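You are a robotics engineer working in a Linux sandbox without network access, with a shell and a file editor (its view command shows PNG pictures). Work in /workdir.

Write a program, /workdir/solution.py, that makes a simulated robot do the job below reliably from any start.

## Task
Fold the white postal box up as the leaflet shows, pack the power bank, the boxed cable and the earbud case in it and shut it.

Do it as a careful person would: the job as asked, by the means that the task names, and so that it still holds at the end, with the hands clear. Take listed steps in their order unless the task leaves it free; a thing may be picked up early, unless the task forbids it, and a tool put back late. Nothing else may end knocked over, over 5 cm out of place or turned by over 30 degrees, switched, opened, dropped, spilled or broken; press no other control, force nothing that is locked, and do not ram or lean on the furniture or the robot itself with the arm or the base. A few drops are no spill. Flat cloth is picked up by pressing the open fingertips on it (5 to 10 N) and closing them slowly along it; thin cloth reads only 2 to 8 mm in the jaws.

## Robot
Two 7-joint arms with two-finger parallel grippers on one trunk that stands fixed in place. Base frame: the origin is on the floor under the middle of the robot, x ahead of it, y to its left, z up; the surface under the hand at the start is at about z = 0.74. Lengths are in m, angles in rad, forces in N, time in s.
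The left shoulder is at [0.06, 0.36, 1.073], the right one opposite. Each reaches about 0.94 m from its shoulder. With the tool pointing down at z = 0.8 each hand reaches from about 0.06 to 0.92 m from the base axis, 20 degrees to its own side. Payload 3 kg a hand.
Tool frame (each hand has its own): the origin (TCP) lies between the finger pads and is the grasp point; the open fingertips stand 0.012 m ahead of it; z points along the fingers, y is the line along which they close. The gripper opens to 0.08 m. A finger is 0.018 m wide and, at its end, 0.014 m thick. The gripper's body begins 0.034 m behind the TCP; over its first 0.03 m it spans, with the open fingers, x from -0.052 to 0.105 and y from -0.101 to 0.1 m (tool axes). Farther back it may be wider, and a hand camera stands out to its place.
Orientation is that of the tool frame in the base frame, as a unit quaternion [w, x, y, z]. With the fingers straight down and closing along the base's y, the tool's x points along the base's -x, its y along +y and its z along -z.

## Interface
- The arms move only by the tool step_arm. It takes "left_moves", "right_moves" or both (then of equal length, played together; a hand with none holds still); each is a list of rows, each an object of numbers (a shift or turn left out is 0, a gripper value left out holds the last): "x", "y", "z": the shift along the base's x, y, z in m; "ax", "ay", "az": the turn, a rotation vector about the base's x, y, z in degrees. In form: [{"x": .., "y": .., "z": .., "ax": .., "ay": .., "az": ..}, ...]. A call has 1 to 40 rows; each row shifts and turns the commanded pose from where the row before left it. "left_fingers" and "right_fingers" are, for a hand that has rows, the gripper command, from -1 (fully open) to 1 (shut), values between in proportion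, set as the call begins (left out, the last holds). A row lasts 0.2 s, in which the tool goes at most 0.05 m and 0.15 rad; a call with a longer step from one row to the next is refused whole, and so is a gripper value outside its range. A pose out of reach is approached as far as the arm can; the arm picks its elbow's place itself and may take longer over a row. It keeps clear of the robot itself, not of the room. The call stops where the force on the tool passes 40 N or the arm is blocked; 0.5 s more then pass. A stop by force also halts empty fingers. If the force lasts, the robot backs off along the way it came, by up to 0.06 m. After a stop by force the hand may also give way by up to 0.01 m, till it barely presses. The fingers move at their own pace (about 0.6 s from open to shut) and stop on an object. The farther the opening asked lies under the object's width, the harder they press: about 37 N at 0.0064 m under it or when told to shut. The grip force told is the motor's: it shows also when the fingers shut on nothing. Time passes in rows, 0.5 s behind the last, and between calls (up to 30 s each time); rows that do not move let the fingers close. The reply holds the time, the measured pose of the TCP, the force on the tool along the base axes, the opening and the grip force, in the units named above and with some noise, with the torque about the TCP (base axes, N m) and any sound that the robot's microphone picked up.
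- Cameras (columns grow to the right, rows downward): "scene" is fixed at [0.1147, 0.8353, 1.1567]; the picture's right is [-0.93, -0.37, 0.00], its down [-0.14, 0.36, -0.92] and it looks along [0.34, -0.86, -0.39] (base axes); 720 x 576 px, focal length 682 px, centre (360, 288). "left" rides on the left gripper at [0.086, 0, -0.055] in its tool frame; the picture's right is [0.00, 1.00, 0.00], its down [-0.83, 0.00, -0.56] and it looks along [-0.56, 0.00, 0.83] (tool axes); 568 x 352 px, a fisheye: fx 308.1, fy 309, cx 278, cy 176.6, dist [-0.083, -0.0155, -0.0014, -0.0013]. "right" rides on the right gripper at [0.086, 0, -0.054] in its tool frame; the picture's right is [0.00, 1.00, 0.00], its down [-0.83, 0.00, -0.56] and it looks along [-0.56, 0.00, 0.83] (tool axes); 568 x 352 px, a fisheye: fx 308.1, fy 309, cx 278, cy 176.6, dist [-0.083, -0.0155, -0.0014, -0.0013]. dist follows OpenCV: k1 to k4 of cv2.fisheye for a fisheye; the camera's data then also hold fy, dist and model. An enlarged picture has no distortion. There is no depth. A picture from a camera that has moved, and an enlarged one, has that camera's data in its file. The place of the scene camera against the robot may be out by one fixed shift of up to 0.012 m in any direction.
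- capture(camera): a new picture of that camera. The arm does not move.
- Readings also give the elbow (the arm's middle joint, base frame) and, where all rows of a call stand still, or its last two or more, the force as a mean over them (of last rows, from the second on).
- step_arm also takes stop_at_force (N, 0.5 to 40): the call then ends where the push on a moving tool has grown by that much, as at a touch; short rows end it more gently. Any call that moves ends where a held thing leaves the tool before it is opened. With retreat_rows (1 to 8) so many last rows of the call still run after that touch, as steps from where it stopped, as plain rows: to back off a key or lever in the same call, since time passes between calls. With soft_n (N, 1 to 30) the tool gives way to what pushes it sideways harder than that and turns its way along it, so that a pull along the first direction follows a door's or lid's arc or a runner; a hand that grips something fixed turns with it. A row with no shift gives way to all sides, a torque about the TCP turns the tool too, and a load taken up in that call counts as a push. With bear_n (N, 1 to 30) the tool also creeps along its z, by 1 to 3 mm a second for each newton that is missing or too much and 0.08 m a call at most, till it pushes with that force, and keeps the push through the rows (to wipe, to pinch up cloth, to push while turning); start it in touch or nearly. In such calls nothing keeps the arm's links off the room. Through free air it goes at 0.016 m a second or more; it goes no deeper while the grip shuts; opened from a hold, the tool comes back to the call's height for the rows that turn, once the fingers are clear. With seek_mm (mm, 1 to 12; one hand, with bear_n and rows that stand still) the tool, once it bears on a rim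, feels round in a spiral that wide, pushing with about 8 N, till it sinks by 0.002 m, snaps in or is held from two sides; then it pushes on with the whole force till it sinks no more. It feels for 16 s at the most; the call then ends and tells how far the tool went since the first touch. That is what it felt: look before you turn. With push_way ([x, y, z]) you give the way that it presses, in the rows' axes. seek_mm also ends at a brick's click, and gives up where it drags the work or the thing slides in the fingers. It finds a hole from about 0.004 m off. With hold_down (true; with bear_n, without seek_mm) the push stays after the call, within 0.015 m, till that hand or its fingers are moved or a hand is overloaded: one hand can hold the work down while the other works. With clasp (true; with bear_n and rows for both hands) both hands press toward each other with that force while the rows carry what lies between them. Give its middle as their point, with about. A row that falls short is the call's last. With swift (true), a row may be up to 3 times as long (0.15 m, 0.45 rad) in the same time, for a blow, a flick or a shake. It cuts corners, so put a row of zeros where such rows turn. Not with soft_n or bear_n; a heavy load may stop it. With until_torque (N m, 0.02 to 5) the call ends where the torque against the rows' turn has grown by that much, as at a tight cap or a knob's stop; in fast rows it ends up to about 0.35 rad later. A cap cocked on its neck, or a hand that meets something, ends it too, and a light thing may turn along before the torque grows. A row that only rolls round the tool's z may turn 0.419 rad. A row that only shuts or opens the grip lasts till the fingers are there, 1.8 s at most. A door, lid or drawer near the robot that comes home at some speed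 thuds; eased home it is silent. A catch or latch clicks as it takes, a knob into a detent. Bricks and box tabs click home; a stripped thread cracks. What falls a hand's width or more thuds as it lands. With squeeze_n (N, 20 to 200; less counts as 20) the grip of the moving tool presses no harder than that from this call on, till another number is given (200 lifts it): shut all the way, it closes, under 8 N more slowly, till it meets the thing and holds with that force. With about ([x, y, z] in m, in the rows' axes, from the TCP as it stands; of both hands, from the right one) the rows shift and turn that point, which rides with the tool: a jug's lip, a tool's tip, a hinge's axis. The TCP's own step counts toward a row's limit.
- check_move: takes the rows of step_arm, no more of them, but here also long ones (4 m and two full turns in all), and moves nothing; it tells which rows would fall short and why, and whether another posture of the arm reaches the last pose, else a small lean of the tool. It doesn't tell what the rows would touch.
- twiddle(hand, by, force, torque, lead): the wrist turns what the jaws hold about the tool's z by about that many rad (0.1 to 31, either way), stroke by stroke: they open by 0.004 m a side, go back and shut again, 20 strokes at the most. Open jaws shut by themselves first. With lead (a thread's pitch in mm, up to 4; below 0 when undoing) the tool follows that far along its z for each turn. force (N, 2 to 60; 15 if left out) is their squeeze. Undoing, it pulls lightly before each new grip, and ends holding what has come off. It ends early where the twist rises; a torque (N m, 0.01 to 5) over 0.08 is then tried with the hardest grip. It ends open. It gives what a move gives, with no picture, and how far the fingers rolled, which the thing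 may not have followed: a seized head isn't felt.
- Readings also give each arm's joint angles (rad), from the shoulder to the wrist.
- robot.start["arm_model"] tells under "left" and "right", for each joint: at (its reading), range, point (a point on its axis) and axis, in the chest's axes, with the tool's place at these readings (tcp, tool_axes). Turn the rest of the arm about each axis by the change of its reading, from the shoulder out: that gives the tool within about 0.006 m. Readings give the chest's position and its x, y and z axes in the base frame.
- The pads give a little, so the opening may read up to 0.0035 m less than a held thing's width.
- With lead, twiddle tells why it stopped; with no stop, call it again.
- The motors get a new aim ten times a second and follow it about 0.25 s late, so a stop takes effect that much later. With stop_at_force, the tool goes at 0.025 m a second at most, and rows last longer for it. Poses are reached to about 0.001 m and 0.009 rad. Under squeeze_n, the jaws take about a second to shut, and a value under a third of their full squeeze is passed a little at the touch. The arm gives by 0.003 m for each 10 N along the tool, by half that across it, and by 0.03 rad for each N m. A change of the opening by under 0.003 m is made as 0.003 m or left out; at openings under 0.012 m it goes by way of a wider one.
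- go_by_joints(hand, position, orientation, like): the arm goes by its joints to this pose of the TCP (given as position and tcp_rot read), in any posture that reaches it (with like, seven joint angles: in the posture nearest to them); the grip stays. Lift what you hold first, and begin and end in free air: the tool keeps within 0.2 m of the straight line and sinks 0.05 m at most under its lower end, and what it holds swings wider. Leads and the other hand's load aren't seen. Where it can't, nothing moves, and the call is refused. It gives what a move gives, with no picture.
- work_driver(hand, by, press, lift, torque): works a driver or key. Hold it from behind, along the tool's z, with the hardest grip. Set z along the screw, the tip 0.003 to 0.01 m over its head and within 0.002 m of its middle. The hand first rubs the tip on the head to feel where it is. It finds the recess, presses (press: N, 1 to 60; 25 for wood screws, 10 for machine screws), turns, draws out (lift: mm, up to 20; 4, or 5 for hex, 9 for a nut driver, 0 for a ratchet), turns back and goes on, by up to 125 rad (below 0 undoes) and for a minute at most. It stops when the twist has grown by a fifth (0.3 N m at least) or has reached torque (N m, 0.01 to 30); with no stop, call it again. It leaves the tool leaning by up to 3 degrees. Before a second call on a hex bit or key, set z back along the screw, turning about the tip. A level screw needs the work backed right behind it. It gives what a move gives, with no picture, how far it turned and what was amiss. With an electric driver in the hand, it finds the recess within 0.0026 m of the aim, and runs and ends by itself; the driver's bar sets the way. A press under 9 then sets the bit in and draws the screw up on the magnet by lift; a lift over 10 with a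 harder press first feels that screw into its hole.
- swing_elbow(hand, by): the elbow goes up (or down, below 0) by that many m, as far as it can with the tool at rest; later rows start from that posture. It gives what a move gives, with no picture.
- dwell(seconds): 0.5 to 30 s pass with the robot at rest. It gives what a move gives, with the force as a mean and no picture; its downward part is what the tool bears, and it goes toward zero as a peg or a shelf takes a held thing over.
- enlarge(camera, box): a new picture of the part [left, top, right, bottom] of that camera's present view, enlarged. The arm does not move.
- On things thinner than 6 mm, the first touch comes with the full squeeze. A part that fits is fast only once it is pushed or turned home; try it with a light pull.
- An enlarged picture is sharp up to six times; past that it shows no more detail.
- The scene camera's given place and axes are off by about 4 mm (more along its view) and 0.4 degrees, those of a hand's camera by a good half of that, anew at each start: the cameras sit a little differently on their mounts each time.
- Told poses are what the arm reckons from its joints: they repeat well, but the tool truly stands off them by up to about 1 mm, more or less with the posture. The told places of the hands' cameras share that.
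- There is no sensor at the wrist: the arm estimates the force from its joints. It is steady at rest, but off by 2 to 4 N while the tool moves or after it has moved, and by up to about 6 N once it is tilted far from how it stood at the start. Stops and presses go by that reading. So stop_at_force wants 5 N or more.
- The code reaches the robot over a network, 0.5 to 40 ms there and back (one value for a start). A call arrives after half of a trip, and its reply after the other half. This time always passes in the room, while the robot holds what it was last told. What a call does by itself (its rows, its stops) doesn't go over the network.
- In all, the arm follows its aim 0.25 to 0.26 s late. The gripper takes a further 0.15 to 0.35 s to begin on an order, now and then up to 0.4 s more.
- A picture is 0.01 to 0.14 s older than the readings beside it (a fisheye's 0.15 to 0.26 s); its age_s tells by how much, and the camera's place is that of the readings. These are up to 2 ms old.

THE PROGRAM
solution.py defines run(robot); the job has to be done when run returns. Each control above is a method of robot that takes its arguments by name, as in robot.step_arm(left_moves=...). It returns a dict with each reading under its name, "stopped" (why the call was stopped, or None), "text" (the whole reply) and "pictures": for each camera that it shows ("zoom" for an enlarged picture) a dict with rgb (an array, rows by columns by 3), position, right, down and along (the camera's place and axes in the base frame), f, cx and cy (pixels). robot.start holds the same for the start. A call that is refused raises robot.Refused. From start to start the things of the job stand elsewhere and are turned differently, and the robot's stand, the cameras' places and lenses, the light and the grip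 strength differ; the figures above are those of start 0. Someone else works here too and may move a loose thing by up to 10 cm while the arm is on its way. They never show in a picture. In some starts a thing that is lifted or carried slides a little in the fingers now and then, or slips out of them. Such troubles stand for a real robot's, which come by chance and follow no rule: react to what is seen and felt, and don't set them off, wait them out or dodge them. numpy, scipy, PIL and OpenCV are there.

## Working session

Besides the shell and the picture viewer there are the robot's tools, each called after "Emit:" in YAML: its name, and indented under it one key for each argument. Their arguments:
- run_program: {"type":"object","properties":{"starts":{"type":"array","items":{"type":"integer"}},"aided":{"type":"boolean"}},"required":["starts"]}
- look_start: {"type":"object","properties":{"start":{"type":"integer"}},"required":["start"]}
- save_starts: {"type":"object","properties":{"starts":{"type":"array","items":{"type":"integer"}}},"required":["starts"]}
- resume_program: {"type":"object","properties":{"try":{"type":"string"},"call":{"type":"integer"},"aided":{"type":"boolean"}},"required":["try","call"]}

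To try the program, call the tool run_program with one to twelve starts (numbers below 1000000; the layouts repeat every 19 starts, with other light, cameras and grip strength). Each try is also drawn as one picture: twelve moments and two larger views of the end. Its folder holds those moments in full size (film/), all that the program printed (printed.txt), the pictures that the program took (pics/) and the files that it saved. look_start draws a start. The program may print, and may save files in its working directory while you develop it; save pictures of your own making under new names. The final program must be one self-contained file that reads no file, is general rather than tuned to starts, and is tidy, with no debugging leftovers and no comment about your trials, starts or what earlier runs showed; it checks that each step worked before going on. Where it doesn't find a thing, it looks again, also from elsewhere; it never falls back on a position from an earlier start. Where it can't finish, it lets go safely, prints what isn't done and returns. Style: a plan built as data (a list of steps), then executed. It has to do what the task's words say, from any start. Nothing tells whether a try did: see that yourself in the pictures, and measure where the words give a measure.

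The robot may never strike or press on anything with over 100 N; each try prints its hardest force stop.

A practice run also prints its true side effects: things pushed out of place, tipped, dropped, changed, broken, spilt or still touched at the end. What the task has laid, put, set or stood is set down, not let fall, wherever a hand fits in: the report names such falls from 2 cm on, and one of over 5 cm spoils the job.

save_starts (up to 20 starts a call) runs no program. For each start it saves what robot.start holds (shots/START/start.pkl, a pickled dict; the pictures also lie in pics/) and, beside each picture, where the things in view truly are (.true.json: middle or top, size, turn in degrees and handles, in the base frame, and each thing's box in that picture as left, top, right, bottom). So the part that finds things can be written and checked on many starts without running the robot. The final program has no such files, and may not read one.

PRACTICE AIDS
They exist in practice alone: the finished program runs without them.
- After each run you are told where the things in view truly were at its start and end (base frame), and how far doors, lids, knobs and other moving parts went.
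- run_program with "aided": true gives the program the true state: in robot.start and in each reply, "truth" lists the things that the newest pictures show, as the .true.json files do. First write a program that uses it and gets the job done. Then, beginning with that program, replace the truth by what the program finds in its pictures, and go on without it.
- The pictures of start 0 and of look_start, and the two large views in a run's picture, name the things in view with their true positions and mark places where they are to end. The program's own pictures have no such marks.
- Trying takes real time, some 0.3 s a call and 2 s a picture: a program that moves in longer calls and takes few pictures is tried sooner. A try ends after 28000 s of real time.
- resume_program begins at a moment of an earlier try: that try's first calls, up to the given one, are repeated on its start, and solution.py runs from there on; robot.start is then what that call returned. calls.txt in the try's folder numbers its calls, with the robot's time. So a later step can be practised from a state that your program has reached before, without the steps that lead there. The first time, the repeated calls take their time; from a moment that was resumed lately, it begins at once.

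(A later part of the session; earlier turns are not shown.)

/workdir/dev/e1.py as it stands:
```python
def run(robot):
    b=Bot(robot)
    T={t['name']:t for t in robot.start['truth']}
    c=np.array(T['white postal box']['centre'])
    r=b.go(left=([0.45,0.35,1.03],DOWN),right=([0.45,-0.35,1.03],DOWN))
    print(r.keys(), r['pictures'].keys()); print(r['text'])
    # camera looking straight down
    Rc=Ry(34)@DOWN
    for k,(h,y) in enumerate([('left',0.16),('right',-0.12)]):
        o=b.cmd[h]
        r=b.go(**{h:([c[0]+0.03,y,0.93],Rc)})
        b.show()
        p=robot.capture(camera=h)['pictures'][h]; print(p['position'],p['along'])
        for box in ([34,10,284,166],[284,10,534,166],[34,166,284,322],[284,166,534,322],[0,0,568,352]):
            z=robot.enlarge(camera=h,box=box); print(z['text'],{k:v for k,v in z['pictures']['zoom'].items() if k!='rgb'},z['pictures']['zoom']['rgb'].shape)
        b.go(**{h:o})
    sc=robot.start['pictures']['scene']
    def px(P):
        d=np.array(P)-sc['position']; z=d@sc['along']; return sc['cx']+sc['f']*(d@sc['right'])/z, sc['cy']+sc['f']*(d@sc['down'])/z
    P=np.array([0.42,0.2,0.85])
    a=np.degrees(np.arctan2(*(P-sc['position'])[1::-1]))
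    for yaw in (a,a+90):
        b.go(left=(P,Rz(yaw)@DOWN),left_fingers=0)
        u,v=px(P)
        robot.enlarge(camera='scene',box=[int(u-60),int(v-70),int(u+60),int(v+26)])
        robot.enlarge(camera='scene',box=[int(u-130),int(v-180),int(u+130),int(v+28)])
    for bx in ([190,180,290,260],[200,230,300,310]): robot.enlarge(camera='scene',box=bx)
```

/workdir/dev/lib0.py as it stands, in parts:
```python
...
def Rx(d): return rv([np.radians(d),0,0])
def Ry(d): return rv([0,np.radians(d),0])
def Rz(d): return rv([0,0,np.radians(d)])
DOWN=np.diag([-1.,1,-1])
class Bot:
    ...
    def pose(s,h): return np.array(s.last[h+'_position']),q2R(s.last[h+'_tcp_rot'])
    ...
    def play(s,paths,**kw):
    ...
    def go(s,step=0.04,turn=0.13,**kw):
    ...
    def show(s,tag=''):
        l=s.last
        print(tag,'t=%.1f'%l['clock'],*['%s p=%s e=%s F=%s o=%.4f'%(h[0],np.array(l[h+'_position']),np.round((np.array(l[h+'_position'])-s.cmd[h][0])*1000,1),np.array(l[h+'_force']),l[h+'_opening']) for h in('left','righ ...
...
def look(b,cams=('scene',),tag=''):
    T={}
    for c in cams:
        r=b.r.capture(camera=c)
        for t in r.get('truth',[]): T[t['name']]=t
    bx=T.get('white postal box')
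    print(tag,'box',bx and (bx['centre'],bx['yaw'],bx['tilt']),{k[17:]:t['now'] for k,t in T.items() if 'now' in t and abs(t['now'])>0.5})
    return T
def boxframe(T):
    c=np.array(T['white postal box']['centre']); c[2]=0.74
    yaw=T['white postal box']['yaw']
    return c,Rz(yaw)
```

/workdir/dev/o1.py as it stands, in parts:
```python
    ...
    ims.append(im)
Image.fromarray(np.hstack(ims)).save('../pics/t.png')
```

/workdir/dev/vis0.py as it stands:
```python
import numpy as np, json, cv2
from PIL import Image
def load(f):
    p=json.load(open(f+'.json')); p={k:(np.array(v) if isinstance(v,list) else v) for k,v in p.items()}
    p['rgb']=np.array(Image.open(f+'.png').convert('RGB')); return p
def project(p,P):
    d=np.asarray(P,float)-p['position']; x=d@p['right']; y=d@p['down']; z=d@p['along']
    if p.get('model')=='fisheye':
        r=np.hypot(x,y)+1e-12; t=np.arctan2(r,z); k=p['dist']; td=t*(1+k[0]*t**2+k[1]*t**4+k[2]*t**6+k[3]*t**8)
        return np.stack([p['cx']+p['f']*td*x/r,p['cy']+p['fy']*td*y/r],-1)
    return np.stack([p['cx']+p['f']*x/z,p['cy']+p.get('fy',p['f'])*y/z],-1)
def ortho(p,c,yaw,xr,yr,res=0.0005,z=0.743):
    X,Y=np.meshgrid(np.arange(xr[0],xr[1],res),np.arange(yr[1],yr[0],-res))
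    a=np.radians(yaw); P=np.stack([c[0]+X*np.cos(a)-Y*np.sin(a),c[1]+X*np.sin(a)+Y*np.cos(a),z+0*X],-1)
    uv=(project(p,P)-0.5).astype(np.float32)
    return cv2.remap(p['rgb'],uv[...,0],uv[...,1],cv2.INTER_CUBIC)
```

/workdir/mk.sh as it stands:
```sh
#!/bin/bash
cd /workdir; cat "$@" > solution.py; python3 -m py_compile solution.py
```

Emit:
run_program:
  starts: [1]
  aided: true

```text
start 1: the program ran to its end; ended at 57 s after 45 calls; force stops 0; side effects: post box is still touched; picture: runs/007_start1/film.png
truly, at the start (base frame, m): white postal box middle [0.493, 0.02, 0.741], turned -6.0 degrees; power bank middle [0.368, 0.373, 0.75], turned -45.0 degrees; white postal box inside top [0.493, 0.021, 0.743], turned -6.0 degrees; boxed cable middle [0.436, -0.239, 0.75], turned -109.0 degrees; earbud case middle [0.62, -0.185, 0.75], turned 48.0 degrees; white postal box lid middle [0.514, 0.212, 0.741], turned to 0.0 degrees (shut 90.0, open 0.0); white postal box lid flap middle [0.524, 0.301, 0.741], turned to 0.0 degrees (shut 90.0, open 0.0); white postal box right lid wing middle [0.628, 0.202, 0.741], turned to 0.0 degrees (shut 90.0, open 0.0); white postal box back wall middle [0.504, 0.118, 0.741], turned to -0.0 degrees (shut 90.0, open 0.0); white postal box left lid wing middle [0.401, 0.227, 0.741], turned to 0.0 degrees (shut 90.0, open 0.0); white postal box right back ear middle [0.627, 0.104, 0.741], turned to 0.0 degrees (shut 90.0, open 0.0); white postal box left back ear middle [0.381, 0.131, 0.741], turned to 0.0 degrees (shut 90.0, open 0.0); white postal box inner wall middle [0.476, -0.13, 0.741], turned to 0.0 degrees (shut 90.0, open 0.0); white postal box wall top middle [0.479, -0.105, 0.741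], turned to -0.0 degrees (shut 90.0, open 0.0); box leaflet middle [0.815, 0.132, 0.873], turned -88.0 degrees; white postal box front wall middle [0.482, -0.079, 0.741], turned to -0.0 degrees (shut 90.0, open 0.0)
truly, at the end (base frame, m): white postal box middle [0.494, 0.014, 0.741], turned -7.0 degrees; power bank middle [0.368, 0.373, 0.75], turned -45.0 degrees; white postal box inside top [0.494, 0.016, 0.743], turned -7.0 degrees; boxed cable middle [0.436, -0.239, 0.75], turned -109.0 degrees; earbud case middle [0.62, -0.185, 0.75], turned 48.0 degrees; white postal box back wall middle [0.506, 0.113, 0.742], turned to 0.0 degrees (shut 90.0, open 0.0); white postal box right side middle [0.617, -0.001, 0.745], turned to 9.1 degrees (shut 90.0, open 0.0); white postal box right front ear middle [0.605, -0.102, 0.745], turned to 0.0 degrees (shut 90.0, open 0.0); white postal box front wall middle [0.482, -0.084, 0.742], turned to -0.0 degrees (shut 90.0, open 0.0); white postal box wall top middle [0.479, -0.11, 0.742], turned to -0.0 degrees (shut 90.0, open 0.0); white postal box left back ear middle [0.383, 0.127, 0.742], turned to 0.0 degrees (shut 90.0, open 0.0); white postal box right back ear middle [0.628, 0.097, 0.745], turned to 0.1 degrees (shut 90.0, open 0.0); white postal box left side middle [0.371, 0.029, 0.742], turned to 0.0 degrees (shut 90.0, open 0.0); white postal box lid middle [0.517, 0.206, 0.742], turned to -0.0 degrees (shut 90.0, open 0.0); white postal box inner wall middle [0.476, -0.135, 0.742], turned to -0.0 degrees (shut 90.0, open 0.0); white postal box left lid wing middle [0.404, 0.223, 0.742], turned to 0.0 degrees (shut 90.0, open 0.0)
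truly, parts that move: white postal box lid turns from 90 (shut) to 0 (open) degrees: 0 at the start, 0 to 0 on the way, -0 at the end; white postal box lid flap turns from 90 (shut) to 0 (open) degrees: 0 at the start, 0 to 0 on the way, 0 at the end; white postal box right lid wing turns from 90 (shut) to 0 (open) degrees: 0 at the start, 0 to 0 on the way, 0 at the end; white postal box back wall turns from 90 (shut) to 0 (open) degrees: -0 at the start, -0 to -0 on the way, 0 at the end; white postal box left lid wing turns from 90 (shut) to 0 (open) degrees: 0 at the start, 0 to 0 on the way, 0 at the end; white postal box right back ear turns from 90 (shut) to 0 (open) degrees: 0 at the start, 0 to 0.1 on the way, 0.1 at the end; white postal box left back ear turns from 90 (shut) to 0 (open) degrees: 0 at the start, 0 to 0 on the way, 0 at the end; white postal box inner wall turns from 90 (shut) to 0 (open) degrees: 0 at the start, 0 to 0 on the way, -0 at the end
hold t=6.5 l p=[0.4998 0.0729 0.7573] e=[ 1.  -1.9 -1.6] F=[-6.2  7.7 28.2] o=0.0799 r p=[ 0.6045 -0.029   0.7672] e=[-0.9  0.   1. ] F=[ 1.   0.4 -0.1] o=0.0799
z0.002 tip [152.1 -39.8   2.7] FR [ 1.6  1.8 -0.2] 
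z0.001 tip [152.7 -40.1   2. ] FR [ 1.4  1.4 -0.1] 
z0 tip [152.6 -39.9   1.9] FR [-0.9  0.8  3.6] 
z-0.001 tip [152.6 -40.2   1.6] FR [-0.4  0.8  5.5] 
z-0.002 tip [152.9 -40.1   1.7] FR [-3.  -0.3  8. ] 
push tip [147.  -41.6   1.6] FR [12.9 -0.1  1.3] 
a6 tip [146.2 -42.9   4.6] FR [13.8  0.  -1.9]  box ([0.493, 0.016, 0.741], -7.0, 0) {'right side': 4.0}
a12 tip [145.4 -42.8   8.7] FR [13.9 -1.3 -3.1]  box ([0.493, 0.016, 0.741], -7.0, 0) {'right side': 9.0}
a18 tip [144.8 -43.   12.3] FR [13.9 -1.6 -3.5]  box ([0.493, 0.016, 0.741], -7.0, 0) {'right side': 13.6}
a24 tip [143.2 -43.3  16.6] FR [13.  -2.1 -3.2]  box ([0.493, 0.016, 0.741], -7.0, 0) {'right side': 19.6}
a30 tip [141.5 -43.5  20.2] FR [12.7 -2.7 -2.3]  box ([0.492, 0.016, 0.741], -7.0, 0) {'right side': 24.6}
a40 tip [137.5 -43.6  27.2] FR [12.1 -1.8 -0.3]  box ([0.492, 0.016, 0.741], -7.0, 0) {'right side': 34.8}
p50 tip [131.2 -40.   27.8] FR [ 1.2 -0.2 -2.1]  box ([0.492, 0.016, 0.741], -7.0, 0) {'right side': 11.9}
  back15 tip [144.8 -39.7   5.9] FR [ 0.9 -0.4  2.9]  box ([0.493, 0.016, 0.741], -7.0, 0) {'right side': 2.4}
p70 tip [117.9 -40.   36.1] FR [ 2.4 -0.1 -1.2]  box ([0.493, 0.015, 0.741], -7.0, 0) {'right side': 9.3}
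  back15 tip [144.6 -40.    6.2] FR [0.5 0.2 2.8]  box ([0.493, 0.015, 0.741], -7.0, 0) {'right side': 2.4}
p90 tip [102.5 -39.9  38.4] FR [ 2.1  0.  -1.1]  box ([0.493, 0.015, 0.741], -7.0, 0) {'right side': 9.1}
  back30 tip [140.6 -40.4  15.7] FR [-0.6 -0.2 -0.2]  box ([0.494, 0.015, 0.741], -7.0, 0) {'right side': 9.1}
p110 tip [ 89.9 -40.5  37.4] FR [2.3 0.7 0.4]  box ([0.494, 0.015, 0.741], -7.0, 0) {'right side': 9.1}
  back50 tip [131.6 -39.7  28.4] FR [-0.1 -0.8  0. ]  box ([0.494, 0.014, 0.741], -7.0, 0) {'right side': 9.1}
p130 tip [ 79.  -39.7  31.1] FR [ 3.2 -0.5 -0.1]  box ([0.494, 0.014, 0.741], -7.0, 0) {'right side': 9.1}
  back70 tip [118.1 -40.4  36.8] FR [0.6 0.5 1.1]  box ([0.494, 0.014, 0.741], -7.0, 0) {'right side': 9.1}
p150 tip [ 70.  -39.6  22.1] FR [ 1.9 -0.4  0.7]  box ([0.494, 0.014, 0.741], -7.0, 0) {'right side': 9.1}
  back90 tip [102.8 -39.4  39.5] FR [-0.   0.3 -0.5]  box ([0.494, 0.014, 0.741], -7.0, 0) {'right side': 9.1}
```

```bash
cd /workdir/dev; cat > e2.py <<'E'
def run(robot):
    b=Bot(robot)
    T={t['name']:t for t in robot.start['truth']}
    c,B=boxframe(T)
    def P(x,y,z,R,off=(0,0,0.012)):  # tool point at box coords
        R=B@R
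        return (c+B@np.array([x,y,z])-R@np.array(off),R)
    def sh(t,off):
        l=b.last; p,R=b.pose('right'); print(t,'tip',np.round(1000*(B.T@(p+R@off-c)),1),'FR',np.round(B.T@l['right_force'],1),end=' ')
    RL=Rx(-25)@Rz(-90)@DOWN
    RR=Ry(3.5)@Rx(25)@Rz(90)@DOWN   # tool y -> -X ; camera toward -Y
    off=np.array([0.0085,-0.04,0.012])
    Q=lambda x,z:P(x,-0.04,z,RR,off)
    b.go(left=P(0.0,0.05,0.15,RL),right=Q(0.165,0.2))
    b.go(left=P(0.0,0.05,0.008,RL),right=Q(0.156,0.01))
    r=b.play({'left':[b.cmd['left']]*5},bear_n=28,hold_down=True,push_way=[0,0,-1]); b.show('hold')
    b.go(right=[Q(0.153,-0.002),Q(0.141,-0.002)],step=0.002); sh('push',off); print()
    L=0.0445-0.005
    def arc(a):
        a=np.radians(a); return Q(0.1018+L*np.cos(a),-0.002+L*np.sin(a))
    b.go(right=[arc(a) for a in range(4,41,4)],step=0.004); sh('lift',off); look(b,['scene'])
    b.go(right=[Q(0.155,0.03),Q(0.155,0.001)],step=0.01); sh('rel',off); look(b,['scene'])
    def push(a):
        r=np.radians(a)
        if a<=90: return Q(0.1018+0.045*np.cos(r)+0.0015*np.sin(r)-0.003*np.cos(r),max(0.001,0.0014+0.045*np.sin(r)-0.009))
        return Q(0.1018+0.037*np.cos(r)+0.0015*np.sin(r),0.0014+0.037*np.sin(r)-0.0015*np.cos(r))
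    cur=10
    for a in (60,90,110,130,150):
        b.go(right=[push(k) for k in range(cur+5,a+1,5)],step=0.005); sh('p%g'%a,off); look(b,['scene'])
        cur=max(a-60,15)
        b.go(right=[push(k) for k in range(a-5,cur-1,-5)],step=0.005); sh('  back%g'%cur,off); look(b,['scene'])
    robot.dwell(seconds=20); look(b)
E
cd ..; ./mk.sh dev/lib0.py dev/e2.py
```

```text
(no output)
```

Emit:
run_program:
  starts: [1]
  aided: true

```text
start 1: the program ran to its end; ended at 67 s after 30 calls; force stops 0; side effects: post box is still touched; post box right side is still touched; picture: runs/008_start1/film.png
truly, at the start (base frame, m): white postal box middle [0.493, 0.02, 0.741], turned -6.0 degrees; power bank middle [0.368, 0.373, 0.75], turned -45.0 degrees; white postal box inside top [0.493, 0.021, 0.743], turned -6.0 degrees; boxed cable middle [0.436, -0.239, 0.75], turned -109.0 degrees; earbud case middle [0.62, -0.185, 0.75], turned 48.0 degrees; white postal box lid middle [0.514, 0.212, 0.741], turned to 0.0 degrees (shut 90.0, open 0.0); white postal box lid flap middle [0.524, 0.301, 0.741], turned to 0.0 degrees (shut 90.0, open 0.0); white postal box right lid wing middle [0.628, 0.202, 0.741], turned to 0.0 degrees (shut 90.0, open 0.0); white postal box back wall middle [0.504, 0.118, 0.741], turned to -0.0 degrees (shut 90.0, open 0.0); white postal box left lid wing middle [0.401, 0.227, 0.741], turned to 0.0 degrees (shut 90.0, open 0.0); white postal box right back ear middle [0.627, 0.104, 0.741], turned to 0.0 degrees (shut 90.0, open 0.0); white postal box left back ear middle [0.381, 0.131, 0.741], turned to 0.0 degrees (shut 90.0, open 0.0); white postal box inner wall middle [0.476, -0.13, 0.741], turned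 to 0.0 degrees (shut 90.0, open 0.0); white postal box wall top middle [0.479, -0.105, 0.741], turned to -0.0 degrees (shut 90.0, open 0.0); box leaflet middle [0.815, 0.132, 0.873], turned -88.0 degrees; white postal box front wall middle [0.482, -0.079, 0.741], turned to -0.0 degrees (shut 90.0, open 0.0)
truly, at the end (base frame, m): white postal box middle [0.494, 0.019, 0.741], turned -7.0 degrees; power bank middle [0.368, 0.373, 0.75], turned -45.0 degrees; white postal box inside top [0.494, 0.021, 0.743], turned -7.0 degrees; boxed cable middle [0.436, -0.239, 0.75], turned -109.0 degrees; earbud case middle [0.62, -0.185, 0.75], turned 48.0 degrees; white postal box back wall middle [0.506, 0.117, 0.742], turned to 0.0 degrees (shut 90.0, open 0.0); white postal box right side middle [0.594, 0.006, 0.764], turned to 90.0 degrees (shut 90.0, open 0.0); white postal box right front ear middle [0.583, -0.095, 0.764], turned to -1.2 degrees (shut 90.0, open 0.0); white postal box front wall middle [0.481, -0.08, 0.742], turned to -0.0 degrees (shut 90.0, open 0.0); white postal box right back ear middle [0.606, 0.104, 0.764], turned to -0.2 degrees (shut 90.0, open 0.0); white postal box wall top middle [0.478, -0.105, 0.742], turned to -0.0 degrees (shut 90.0, open 0.0); white postal box left back ear middle [0.383, 0.132, 0.742], turned to 0.0 degrees (shut 90.0, open 0.0); white postal box left side middle [0.37, 0.034, 0.742], turned to 0.0 degrees (shut 90.0, open 0.0); white postal box lid middle [0.517, 0.211, 0.742], turned to -0.0 degrees (shut 90.0, open 0.0); white postal box inner wall middle [0.475, -0.131, 0.742], turned to -0.0 degrees (shut 90.0, open 0.0); white postal box left lid wing middle [0.404, 0.227, 0.742], turned to -0.0 degrees (shut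 90.0, open 0.0)
truly, parts that move: white postal box lid turns from 90 (shut) to 0 (open) degrees: 0 at the start, 0 to 0 on the way, -0 at the end; white postal box lid flap turns from 90 (shut) to 0 (open) degrees: 0 at the start, 0 to 0 on the way, 0 at the end; white postal box right lid wing turns from 90 (shut) to 0 (open) degrees: 0 at the start, 0 to 0 on the way, 0 at the end; white postal box back wall turns from 90 (shut) to 0 (open) degrees: -0 at the start, -0 to -0 on the way, 0 at the end; white postal box left lid wing turns from 90 (shut) to 0 (open) degrees: 0 at the start, 0 to 0 on the way, -0 at the end; white postal box right back ear turns from 90 (shut) to 0 (open) degrees: 0 at the start, -7.6 to 0 on the way, -0.2 at the end; white postal box left back ear turns from 90 (shut) to 0 (open) degrees: 0 at the start, 0 to 0 on the way, 0 at the end; white postal box inner wall turns from 90 (shut) to 0 (open) degrees: 0 at the start, 0 to 0 on the way, -0 at the end
hold t=6.4 l p=[0.4989 0.0746 0.7572] e=[ 0.1 -0.2 -1.7] F=[-8.   1.6 26.4] o=0.0799 r p=[ 0.6049 -0.0306  0.7671] e=[-0.5 -1.2  0.2] F=[0.3 0.7 0. ] o=0.0799
push tip [145.8 -42.8   0.9] FR [13.2  2.3 -0.4] 
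lift tip [137.5 -43.1  26.5] FR [12.1 -0.7  0.2]  box ([0.492, 0.019, 0.741], -7.0, 0) {'right side': 34.7}
rel tip [154.6 -41.3   1. ] FR [1.2 0.4 0.1]  box ([0.493, 0.019, 0.741], -7.0, 0) {'right side': 11.9}
p60 tip [125.8 -41.7  33.3] FR [ 8.1  1.9 -1.5]  box ([0.493, 0.019, 0.741], -7.0, 0) {'right side': 57.7}
  back15 tip [143.7 -41.7   5.9] FR [3.3 0.1 2.5]  box ([0.493, 0.019, 0.741], -7.0, 0) {'right side': 18.8}
p90 tip [103.4 -41.5  37.8] FR [ 6.3 -0.5 -1.4]  box ([0.493, 0.019, 0.741], -7.0, 0) {'right side': 88.2}
  back30 tip [138.4 -41.9  14.7] FR [ 0.9 -0.3 -0.2]  box ([0.493, 0.019, 0.741], -7.0, 0) {'right side': 42.7}
p110 tip [ 91.4 -41.1  38.1] FR [6.5 0.7 0.8]  box ([0.493, 0.019, 0.741], -7.0, 0) {'right side': 107.0, 'right back ear': -1.4}
  back50 tip [129.5 -41.9  26.9] FR [ 0.1 -0.4 -0.7]  box ([0.493, 0.019, 0.741], -7.0, 0) {'right side': 53.1}
p130 tip [ 80.1 -41.4  32.6] FR [ 4.6 -0.9  3. ]  box ([0.493, 0.019, 0.741], -7.0, 0) {'right side': 126.5, 'right back ear': -1.4}
  back70 tip [117.4 -41.6  34.6] FR [ 0.4 -0.1 -0.3]  box ([0.493, 0.019, 0.741], -7.0, 0) {'right side': 70.5}
p150 tip [ 73.9 -41.7  26.9] FR [ 8.3 -0.4  8. ]  box ([0.493, 0.019, 0.741], -7.0, 0) {'right side': 139.0, 'right front ear': -7.6, 'right back ear': -7.6}
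  back90 tip [103.  -41.1  37.9] FR [ 1.  -0.1 -0.5]  box ([0.493, 0.019, 0.741], -7.0, 0) {'right side': 90.0, 'right front ear': -1.2}
 box ([0.494, 0.019, 0.741], -7.0, 0) {'right side': 90.0, 'right front ear': -1.2}
```

```bash
cd /workdir/dev; cat > e3.py <<'E'
def run(robot):
    b=Bot(robot)
    c=np.array([0.4935,0.019,0.74]); B=Rz(-7)
    def P(x,y,z,R,off=(0,0,0.012)):  # tool point at box coords
        R=B@R
        return (c+B@np.array([x,y,z])-R@np.array(off),R)
    def sh(t,off):
        l=b.last; p,R=b.pose('right'); print(t,'tip',np.round(1000*(B.T@(p+R@off-c)),1),'FR',np.round(B.T@l['right_force'],1),end=' ')
    RR=Ry(3.5)@Rx(25)@Rz(90)@DOWN   # tool y -> -X ; camera toward -Y
    off=np.array([0.0085,-0.04,0.012])
    Q=lambda x,z:P(x,-0.04,z,RR,off)
    def push(a):
        r=np.radians(a)
        if a<=90: return Q(0.1018+0.045*np.cos(r)+0.0015*np.sin(r)-0.003*np.cos(r),max(0.001,0.0014+0.045*np.sin(r)-0.009))
        return Q(0.1018+0.037*np.cos(r)+0.0015*np.sin(r),0.0014+0.037*np.sin(r)-0.0015*np.cos(r))
    cur=60
    b.go(right=[push(k) for k in range(85,cur-1,-5)],step=0.005); sh('  back%g'%cur,off); look(b,['scene'])
    for a,w in ((150,0),(150,15),(165,0),(180,0)):
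        b.go(right=[push(k) for k in range(cur+5,a+1,5)],step=0.005); sh('p%g'%a,off); look(b,['scene'])
        if w: b.last=robot.dwell(seconds=w); sh('held',off); look(b)
        b.go(right=[push(k) for k in range(a-5,cur-1,-5)],step=0.005); sh('  back%g'%cur,off); look(b,['scene'])
    robot.dwell(seconds=20); look(b)
E
cd ..; ./mk.sh dev/lib0.py dev/e3.py; tail -4 runs/008_start1/calls.txt
```

```text
27 46.4 s step_arm
28 46.4 s capture
29 66.9 s dwell
30 67.0 s capture
```

Emit:
resume_program:
  try: "008_start1"
  call: 27
  aided: true

```text
start 1: the program ran to its end; ended at 121 s after 22 calls; force stops 0; side effects: post box is still touched; post box right back ear is still touched; picture: runs/009_start1/film.png
truly, at the start (base frame, m): white postal box middle [0.493, 0.02, 0.741], turned -6.0 degrees; power bank middle [0.368, 0.373, 0.75], turned -45.0 degrees; white postal box inside top [0.493, 0.021, 0.743], turned -6.0 degrees; boxed cable middle [0.436, -0.239, 0.75], turned -109.0 degrees; earbud case middle [0.62, -0.185, 0.75], turned 48.0 degrees; white postal box lid middle [0.514, 0.212, 0.741], turned to 0.0 degrees (shut 90.0, open 0.0); white postal box lid flap middle [0.524, 0.301, 0.741], turned to 0.0 degrees (shut 90.0, open 0.0); white postal box right lid wing middle [0.628, 0.202, 0.741], turned to 0.0 degrees (shut 90.0, open 0.0); white postal box back wall middle [0.504, 0.118, 0.741], turned to -0.0 degrees (shut 90.0, open 0.0); white postal box left lid wing middle [0.401, 0.227, 0.741], turned to 0.0 degrees (shut 90.0, open 0.0); white postal box right back ear middle [0.627, 0.104, 0.741], turned to 0.0 degrees (shut 90.0, open 0.0); white postal box left back ear middle [0.381, 0.131,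 0.741], turned to 0.0 degrees (shut 90.0, open 0.0); white postal box inner wall middle [0.476, -0.13, 0.741], turned to 0.0 degrees (shut 90.0, open 0.0); white postal box wall top middle [0.479, -0.105, 0.741], turned to -0.0 degrees (shut 90.0, open 0.0); box leaflet middle [0.815, 0.132, 0.873], turned -88.0 degrees; white postal box front wall middle [0.482, -0.079, 0.741], turned to -0.0 degrees (shut 90.0, open 0.0)
truly, at the end (base frame, m): white postal box middle [0.494, 0.019, 0.741], turned -7.0 degrees; power bank middle [0.368, 0.373, 0.75], turned -45.0 degrees; white postal box inside top [0.494, 0.021, 0.743], turned -7.0 degrees; boxed cable middle [0.436, -0.239, 0.75], turned -109.0 degrees; earbud case middle [0.62, -0.185, 0.75], turned 48.0 degrees; white postal box right side middle [0.587, 0.008, 0.763], turned to 111.4 degrees (shut 90.0, open 0.0); white postal box back wall middle [0.506, 0.118, 0.742], turned to 0.0 degrees (shut 90.0, open 0.0); white postal box right front ear middle [0.59, -0.09, 0.768], turned to -33.3 degrees (shut 90.0, open 0.0); white postal box right back ear middle [0.607, 0.103, 0.766], turned to -20.4 degrees (shut 90.0, open 0.0); white postal box front wall middle [0.482, -0.08, 0.742], turned to -0.0 degrees (shut 90.0, open 0.0); white postal box wall top middle [0.479, -0.105, 0.742], turned to -0.0 degrees (shut 90.0, open 0.0); white postal box left back ear middle [0.383, 0.132, 0.742], turned to 0.0 degrees (shut 90.0, open 0.0); white postal box left side middle [0.371, 0.034, 0.742], turned to 0.0 degrees (shut 90.0, open 0.0); white postal box lid middle [0.517, 0.211, 0.742], turned to -0.0 degrees (shut 90.0, open 0.0); white postal box inner wall middle [0.476, -0.13, 0.742], turned to -0.0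 degrees (shut 90.0, open 0.0); white postal box left lid wing middle [0.404, 0.227, 0.742], turned to -0.0 degrees (shut 90.0, open 0.0)
truly, parts that move: white postal box lid turns from 90 (shut) to 0 (open) degrees: 0 at the start, 0 to 0 on the way, -0 at the end; white postal box lid flap turns from 90 (shut) to 0 (open) degrees: 0 at the start, 0 to 0 on the way, 0 at the end; white postal box right lid wing turns from 90 (shut) to 0 (open) degrees: 0 at the start, 0 to 0 on the way, 0 at the end; white postal box back wall turns from 90 (shut) to 0 (open) degrees: -0 at the start, -0 to -0 on the way, 0 at the end; white postal box left lid wing turns from 90 (shut) to 0 (open) degrees: 0 at the start, 0 to 0 on the way, -0 at the end; white postal box right back ear turns from 90 (shut) to 0 (open) degrees: 0 at the start, -61.2 to 0 on the way, -20.4 at the end; white postal box left back ear turns from 90 (shut) to 0 (open) degrees: 0 at the start, 0 to 0 on the way, 0 at the end; white postal box inner wall turns from 90 (shut) to 0 (open) degrees: 0 at the start, 0 to 0 on the way, -0 at the end
  back60 tip [124.  -40.3  31.2] FR [-0.1  1.5  0.8]  box ([0.493, 0.019, 0.741], -7.0, 0) {'right side': 73.1, 'right front ear': -1.2}
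p150 tip [ 74.  -40.9  26.2] FR [ 6.6 -0.7 10.3]  box ([0.494, 0.019, 0.741], -7.0, 0) {'right side': 140.0, 'right front ear': -9.9, 'right back ear': -9.9}
  back60 tip [123.9 -40.4  30.9] FR [0.  0.5 0. ]  box ([0.494, 0.019, 0.741], -7.0, 0) {'right side': 77.1, 'right front ear': -1.2}
p150 tip [ 74.2 -40.1  26.1] FR [9.4 3.1 8.6]  box ([0.494, 0.019, 0.741], -7.0, 0) {'right side': 140.1, 'right front ear': -10.1, 'right back ear': -10.1}
held tip [ 73.  -40.3  24.7] FR [5.8 0.6 8.8]  box ([0.494, 0.019, 0.741], -7.0, 0) {'right side': 143.3, 'right front ear': -20.6, 'right back ear': -20.6}
  back60 tip [123.9 -40.2  31.1] FR [ 0.9 -0.9  0.7]  box ([0.494, 0.019, 0.741], -7.0, 0) {'right side': 85.5, 'right front ear': -8.7, 'right back ear': -7.0}
p165 tip [ 71.1 -40.4  22.2] FR [ 5.8 -2.3 20.3]  box ([0.494, 0.019, 0.741], -7.0, 0) {'right side': 147.9, 'right front ear': -29.9, 'right back ear': -29.9}
  back60 tip [123.8 -39.8  31. ] FR [0.8 0.2 0.8]  box ([0.494, 0.019, 0.741], -7.0, 0) {'right side': 106.9, 'right front ear': -15.2, 'right back ear': -12.4}
p180 tip [ 68.2 -40.6  16.1] FR [ 0.2 -3.2 27.3]  box ([0.494, 0.019, 0.741], -7.0, 0) {'right side': 158.1, 'right front ear': -69.3, 'right back ear': -61.2}
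  back60 tip [124.1 -40.3  30.8] FR [-0.7 -0.8  0. ]  box ([0.494, 0.019, 0.741], -7.0, 0) {'right side': 111.5, 'right front ear': -33.3, 'right back ear': -20.6}
 box ([0.494, 0.019, 0.741], -7.0, 0) {'right side': 111.4, 'right front ear': -33.3, 'right back ear': -20.4}
```

```bash
cd /workdir/dev; python3 - <<'E'
s=open('e3.py').read()
i=s.index("    cur=60")
s=s[:i]+'''    cur=40
    b.go(right=[push(k) for k in range(125,cur-1,-5)],step=0.01); look(b,['scene'],'first')
    for a,w,n in ((130,0,1),(130,0,4),(130,5,1),(130,15,1),(130,30,1),(130,30,1)):
        for i in range(n):
            b.go(right=[push(k) for k in range(cur+10,a+1,10)],step=0.01)
            if w: b.last=robot.dwell(seconds=w)
            if i==n-1: sh('held %d x%d'%(w,n),off); look(b)
            b.go(right=[push(k) for k in range(a-10,cur-1,-10)],step=0.01)
        look(b,['scene'],'   rest')
    robot.dwell(seconds=30); look(b)
'''
open('e3.py','w').write(s)
E
cd ..; ./mk.sh dev/lib0.py dev/e3.py; sed -n 19,24p runs/008_start1/calls.txt
```

```text
19 32.9 s step_arm
20 32.9 s capture
21 36.7 s step_arm
22 36.7 s capture
23 39.6 s step_arm
24 39.7 s capture
```

Emit:
resume_program:
  try: "008_start1"
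  call: 21
  aided: true

```text
start 1: the program ran to its end; ended at 196 s after 38 calls; force stops 0; side effects: post box is still touched; picture: runs/010_start1/film.png
truly, at the start (base frame, m): white postal box middle [0.493, 0.02, 0.741], turned -6.0 degrees; power bank middle [0.368, 0.373, 0.75], turned -45.0 degrees; white postal box inside top [0.493, 0.021, 0.743], turned -6.0 degrees; boxed cable middle [0.436, -0.239, 0.75], turned -109.0 degrees; earbud case middle [0.62, -0.185, 0.75], turned 48.0 degrees; white postal box lid middle [0.514, 0.212, 0.741], turned to 0.0 degrees (shut 90.0, open 0.0); white postal box lid flap middle [0.524, 0.301, 0.741], turned to 0.0 degrees (shut 90.0, open 0.0); white postal box right lid wing middle [0.628, 0.202, 0.741], turned to 0.0 degrees (shut 90.0, open 0.0); white postal box back wall middle [0.504, 0.118, 0.741], turned to -0.0 degrees (shut 90.0, open 0.0); white postal box left lid wing middle [0.401, 0.227, 0.741], turned to 0.0 degrees (shut 90.0, open 0.0); white postal box right back ear middle [0.627, 0.104, 0.741], turned to 0.0 degrees (shut 90.0, open 0.0); white postal box left back ear middle [0.381, 0.131, 0.741], turned to 0.0 degrees (shut 90.0, open 0.0); white postal box inner wall middle [0.476, -0.13, 0.741], turned to 0.0 degrees (shut 90.0, open 0.0); white postal box wall top middle [0.479, -0.105, 0.741], turned to -0.0 degrees (shut 90.0, open 0.0); box leaflet middle [0.815, 0.132, 0.873], turned -88.0 degrees; white postal box front wall middle [0.482, -0.079, 0.741], turned to -0.0 degrees (shut 90.0, open 0.0)
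truly, at the end (base frame, m): white postal box middle [0.494, 0.019, 0.741], turned -7.0 degrees; power bank middle [0.368, 0.373, 0.75], turned -45.0 degrees; white postal box inside top [0.494, 0.021, 0.743], turned -7.0 degrees; boxed cable middle [0.436, -0.239, 0.75], turned -109.0 degrees; earbud case middle [0.62, -0.185, 0.75], turned 48.0 degrees; white postal box right side middle [0.599, 0.006, 0.764], turned to 78.8 degrees (shut 90.0, open 0.0); white postal box back wall middle [0.506, 0.118, 0.742], turned to 0.0 degrees (shut 90.0, open 0.0); white postal box right front ear middle [0.587, -0.095, 0.764], turned to 0.0 degrees (shut 90.0, open 0.0); white postal box right back ear middle [0.612, 0.104, 0.763], turned to -1.0 degrees (shut 90.0, open 0.0); white postal box front wall middle [0.482, -0.08, 0.742], turned to -0.0 degrees (shut 90.0, open 0.0); white postal box left back ear middle [0.383, 0.132, 0.742], turned to 0.0 degrees (shut 90.0, open 0.0); white postal box wall top middle [0.479, -0.105, 0.741], turned to -0.0 degrees (shut 90.0, open 0.0); white postal box left side middle [0.371, 0.034, 0.742], turned to 0.0 degrees (shut 90.0, open 0.0); white postal box lid middle [0.517, 0.211, 0.742], turned to -0.0 degrees (shut 90.0, open 0.0); white postal box inner wall middle [0.476, -0.13, 0.741], turned to 0.0 degrees (shut 90.0, open 0.0); white postal box left lid wing middle [0.404, 0.227, 0.742], turned to -0.0 degrees (shut 90.0, open 0.0)
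truly, parts that move: white postal box lid turns from 90 (shut) to 0 (open) degrees: 0 at the start, 0 to 0 on the way, -0 at the end; white postal box lid flap turns from 90 (shut) to 0 (open) degrees: 0 at the start, 0 to 0 on the way, 0 at the end; white postal box right lid wing turns from 90 (shut) to 0 (open) degrees: 0 at the start, 0 to 0 on the way, 0 at the end; white postal box back wall turns from 90 (shut) to 0 (open) degrees: -0 at the start, -0 to -0 on the way, 0 at the end; white postal box left lid wing turns from 90 (shut) to 0 (open) degrees: 0 at the start, 0 to 0 on the way, -0 at the end; white postal box right back ear turns from 90 (shut) to 0 (open) degrees: 0 at the start, -1.4 to 0 on the way, -1 at the end; white postal box left back ear turns from 90 (shut) to 0 (open) degrees: 0 at the start, 0 to 0 on the way, 0 at the end; white postal box inner wall turns from 90 (shut) to 0 (open) degrees: 0 at the start, 0 to 0 on the way, 0 at the end
first box ([0.493, 0.019, 0.741], -7.0, 0) {'right side': 64.0}
held 0 x1 tip [ 79.8 -40.6  30.4] FR [ 6.1 -1.   1.8]  box ([0.493, 0.019, 0.741], -7.0, 0) {'right side': 129.4, 'right back ear': -1.4}
   rest box ([0.493, 0.019, 0.741], -7.0, 0) {'right side': 67.3}
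held 0 x4 tip [ 79.  -40.6  30.3] FR [5.3 0.2 1.3]  box ([0.494, 0.019, 0.741], -7.0, 0) {'right side': 130.9, 'right back ear': -1.4}
   rest box ([0.494, 0.019, 0.741], -7.0, 0) {'right side': 73.5, 'right back ear': -0.7}
held 5 x1 tip [ 78.9 -40.   30.4] FR [5.4 1.2 1.8]  box ([0.494, 0.019, 0.741], -7.0, 0) {'right side': 131.1, 'right back ear': -1.4}
   rest box ([0.494, 0.019, 0.741], -7.0, 0) {'right side': 77.2, 'right back ear': -1.0}
held 15 x1 tip [ 78.3 -40.3  30. ] FR [ 4.8 -0.1  3. ]  box ([0.494, 0.019, 0.741], -7.0, 0) {'right side': 132.5, 'right back ear': -1.4}
   rest box ([0.494, 0.019, 0.741], -7.0, 0) {'right side': 78.8, 'right back ear': -0.8}
held 30 x1 tip [ 78.3 -40.3  30.3] FR [ 4.2 -0.6  2.5]  box ([0.494, 0.019, 0.741], -7.0, 0) {'right side': 132.2, 'right back ear': -1.4}
   rest box ([0.494, 0.019, 0.741], -7.0, 0) {'right side': 78.8, 'right back ear': -1.0}
held 30 x1 tip [ 78.7 -40.3  29.6] FR [ 5.6 -0.   0.5]  box ([0.494, 0.019, 0.741], -7.0, 0) {'right side': 132.1, 'right back ear': -1.4}
   rest box ([0.494, 0.019, 0.741], -7.0, 0) {'right side': 78.8, 'right back ear': -1.1}
 box ([0.494, 0.019, 0.741], -7.0, 0) {'right side': 78.8, 'right back ear': -1.0}
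```

```bash
cd /workdir/dev; cat > lay.py <<'E'
import json,pickle,numpy as np
def truth(s):
    th={}
    for c in ['scene','left','right']:
        for t in json.load(open(f'/workdir/shots/{s}/pics/000_{c}.true.json'))['things']: th[t['name']]=t
    return th
PIV={'inner wall':(0,-.1285),'wall top':(0,-.1216),'front wall':(0,-.0766),'right front ear':(.1247,-.0731),'left front ear':(-.1247,-.0731),'right lid wing':(.097,.1933),'left lid wing':(-.097,.1933),'right back ear':(.1247,.0731),'left back ear':(-.1247,.0731),'right side':(.1016,0),'left side':(-.1016,0),'lid':(0,.1216),'lid flap':(0,.2646),'back wall':(0,.0766)}
def boxpose(th):
    A=[(0,0)];Bq=[th['white postal box']['centre'][:2]]
    for k,v in PIV.items():
        t=th.get('white postal box '+k)
        if t: A.append(v);Bq.append(t['pivot'][:2])
    A=np.array(A);Bq=np.array(Bq);a=A-A.mean(0);b=Bq-Bq.mean(0)
    yaw=np.arctan2((a[:,0]*b[:,1]-a[:,1]*b[:,0]).sum(),(a*b).sum()); R=np.array([[np.cos(yaw),-np.sin(yaw)],[np.sin(yaw),np.cos(yaw)]])
    return Bq.mean(0)-R@A.mean(0),yaw
def start(s): return pickle.load(open(f'/workdir/shots/{s}/start.pkl','rb'))
E
cat > o2.py <<'E'
from vis0 import *; from lay import *
W=np.zeros((4*440,5*340,3),np.uint8)
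for s in range(19):
    p=start(s)['pictures']['scene']; c,yaw=boxpose(truth(s))
    im=ortho(p,(0,0),0,(0.1,0.95),(-0.55,0.55),0.0025,0.74)[:440,:340].copy()
    for x in np.arange(0.1,0.96,0.1):
        for y in np.arange(-0.5,0.51,0.1): cv2.circle(im,(int((x-0.1)/0.0025),int((0.55-y)/0.0025)),1 if abs(x-.5)>.01 or abs(y)>.01 else 4,(255,0,0),-1)
    cv2.putText(im,str(s),(5,25),0,0.9,(255,255,0),2)
    W[(s//5)*440:(s//5+1)*440,(s%5)*340:(s%5+1)*340]=im
Image.fromarray(W).save('../pics/t.png')
E
python3 o2.py
```

```text
(no output)
```

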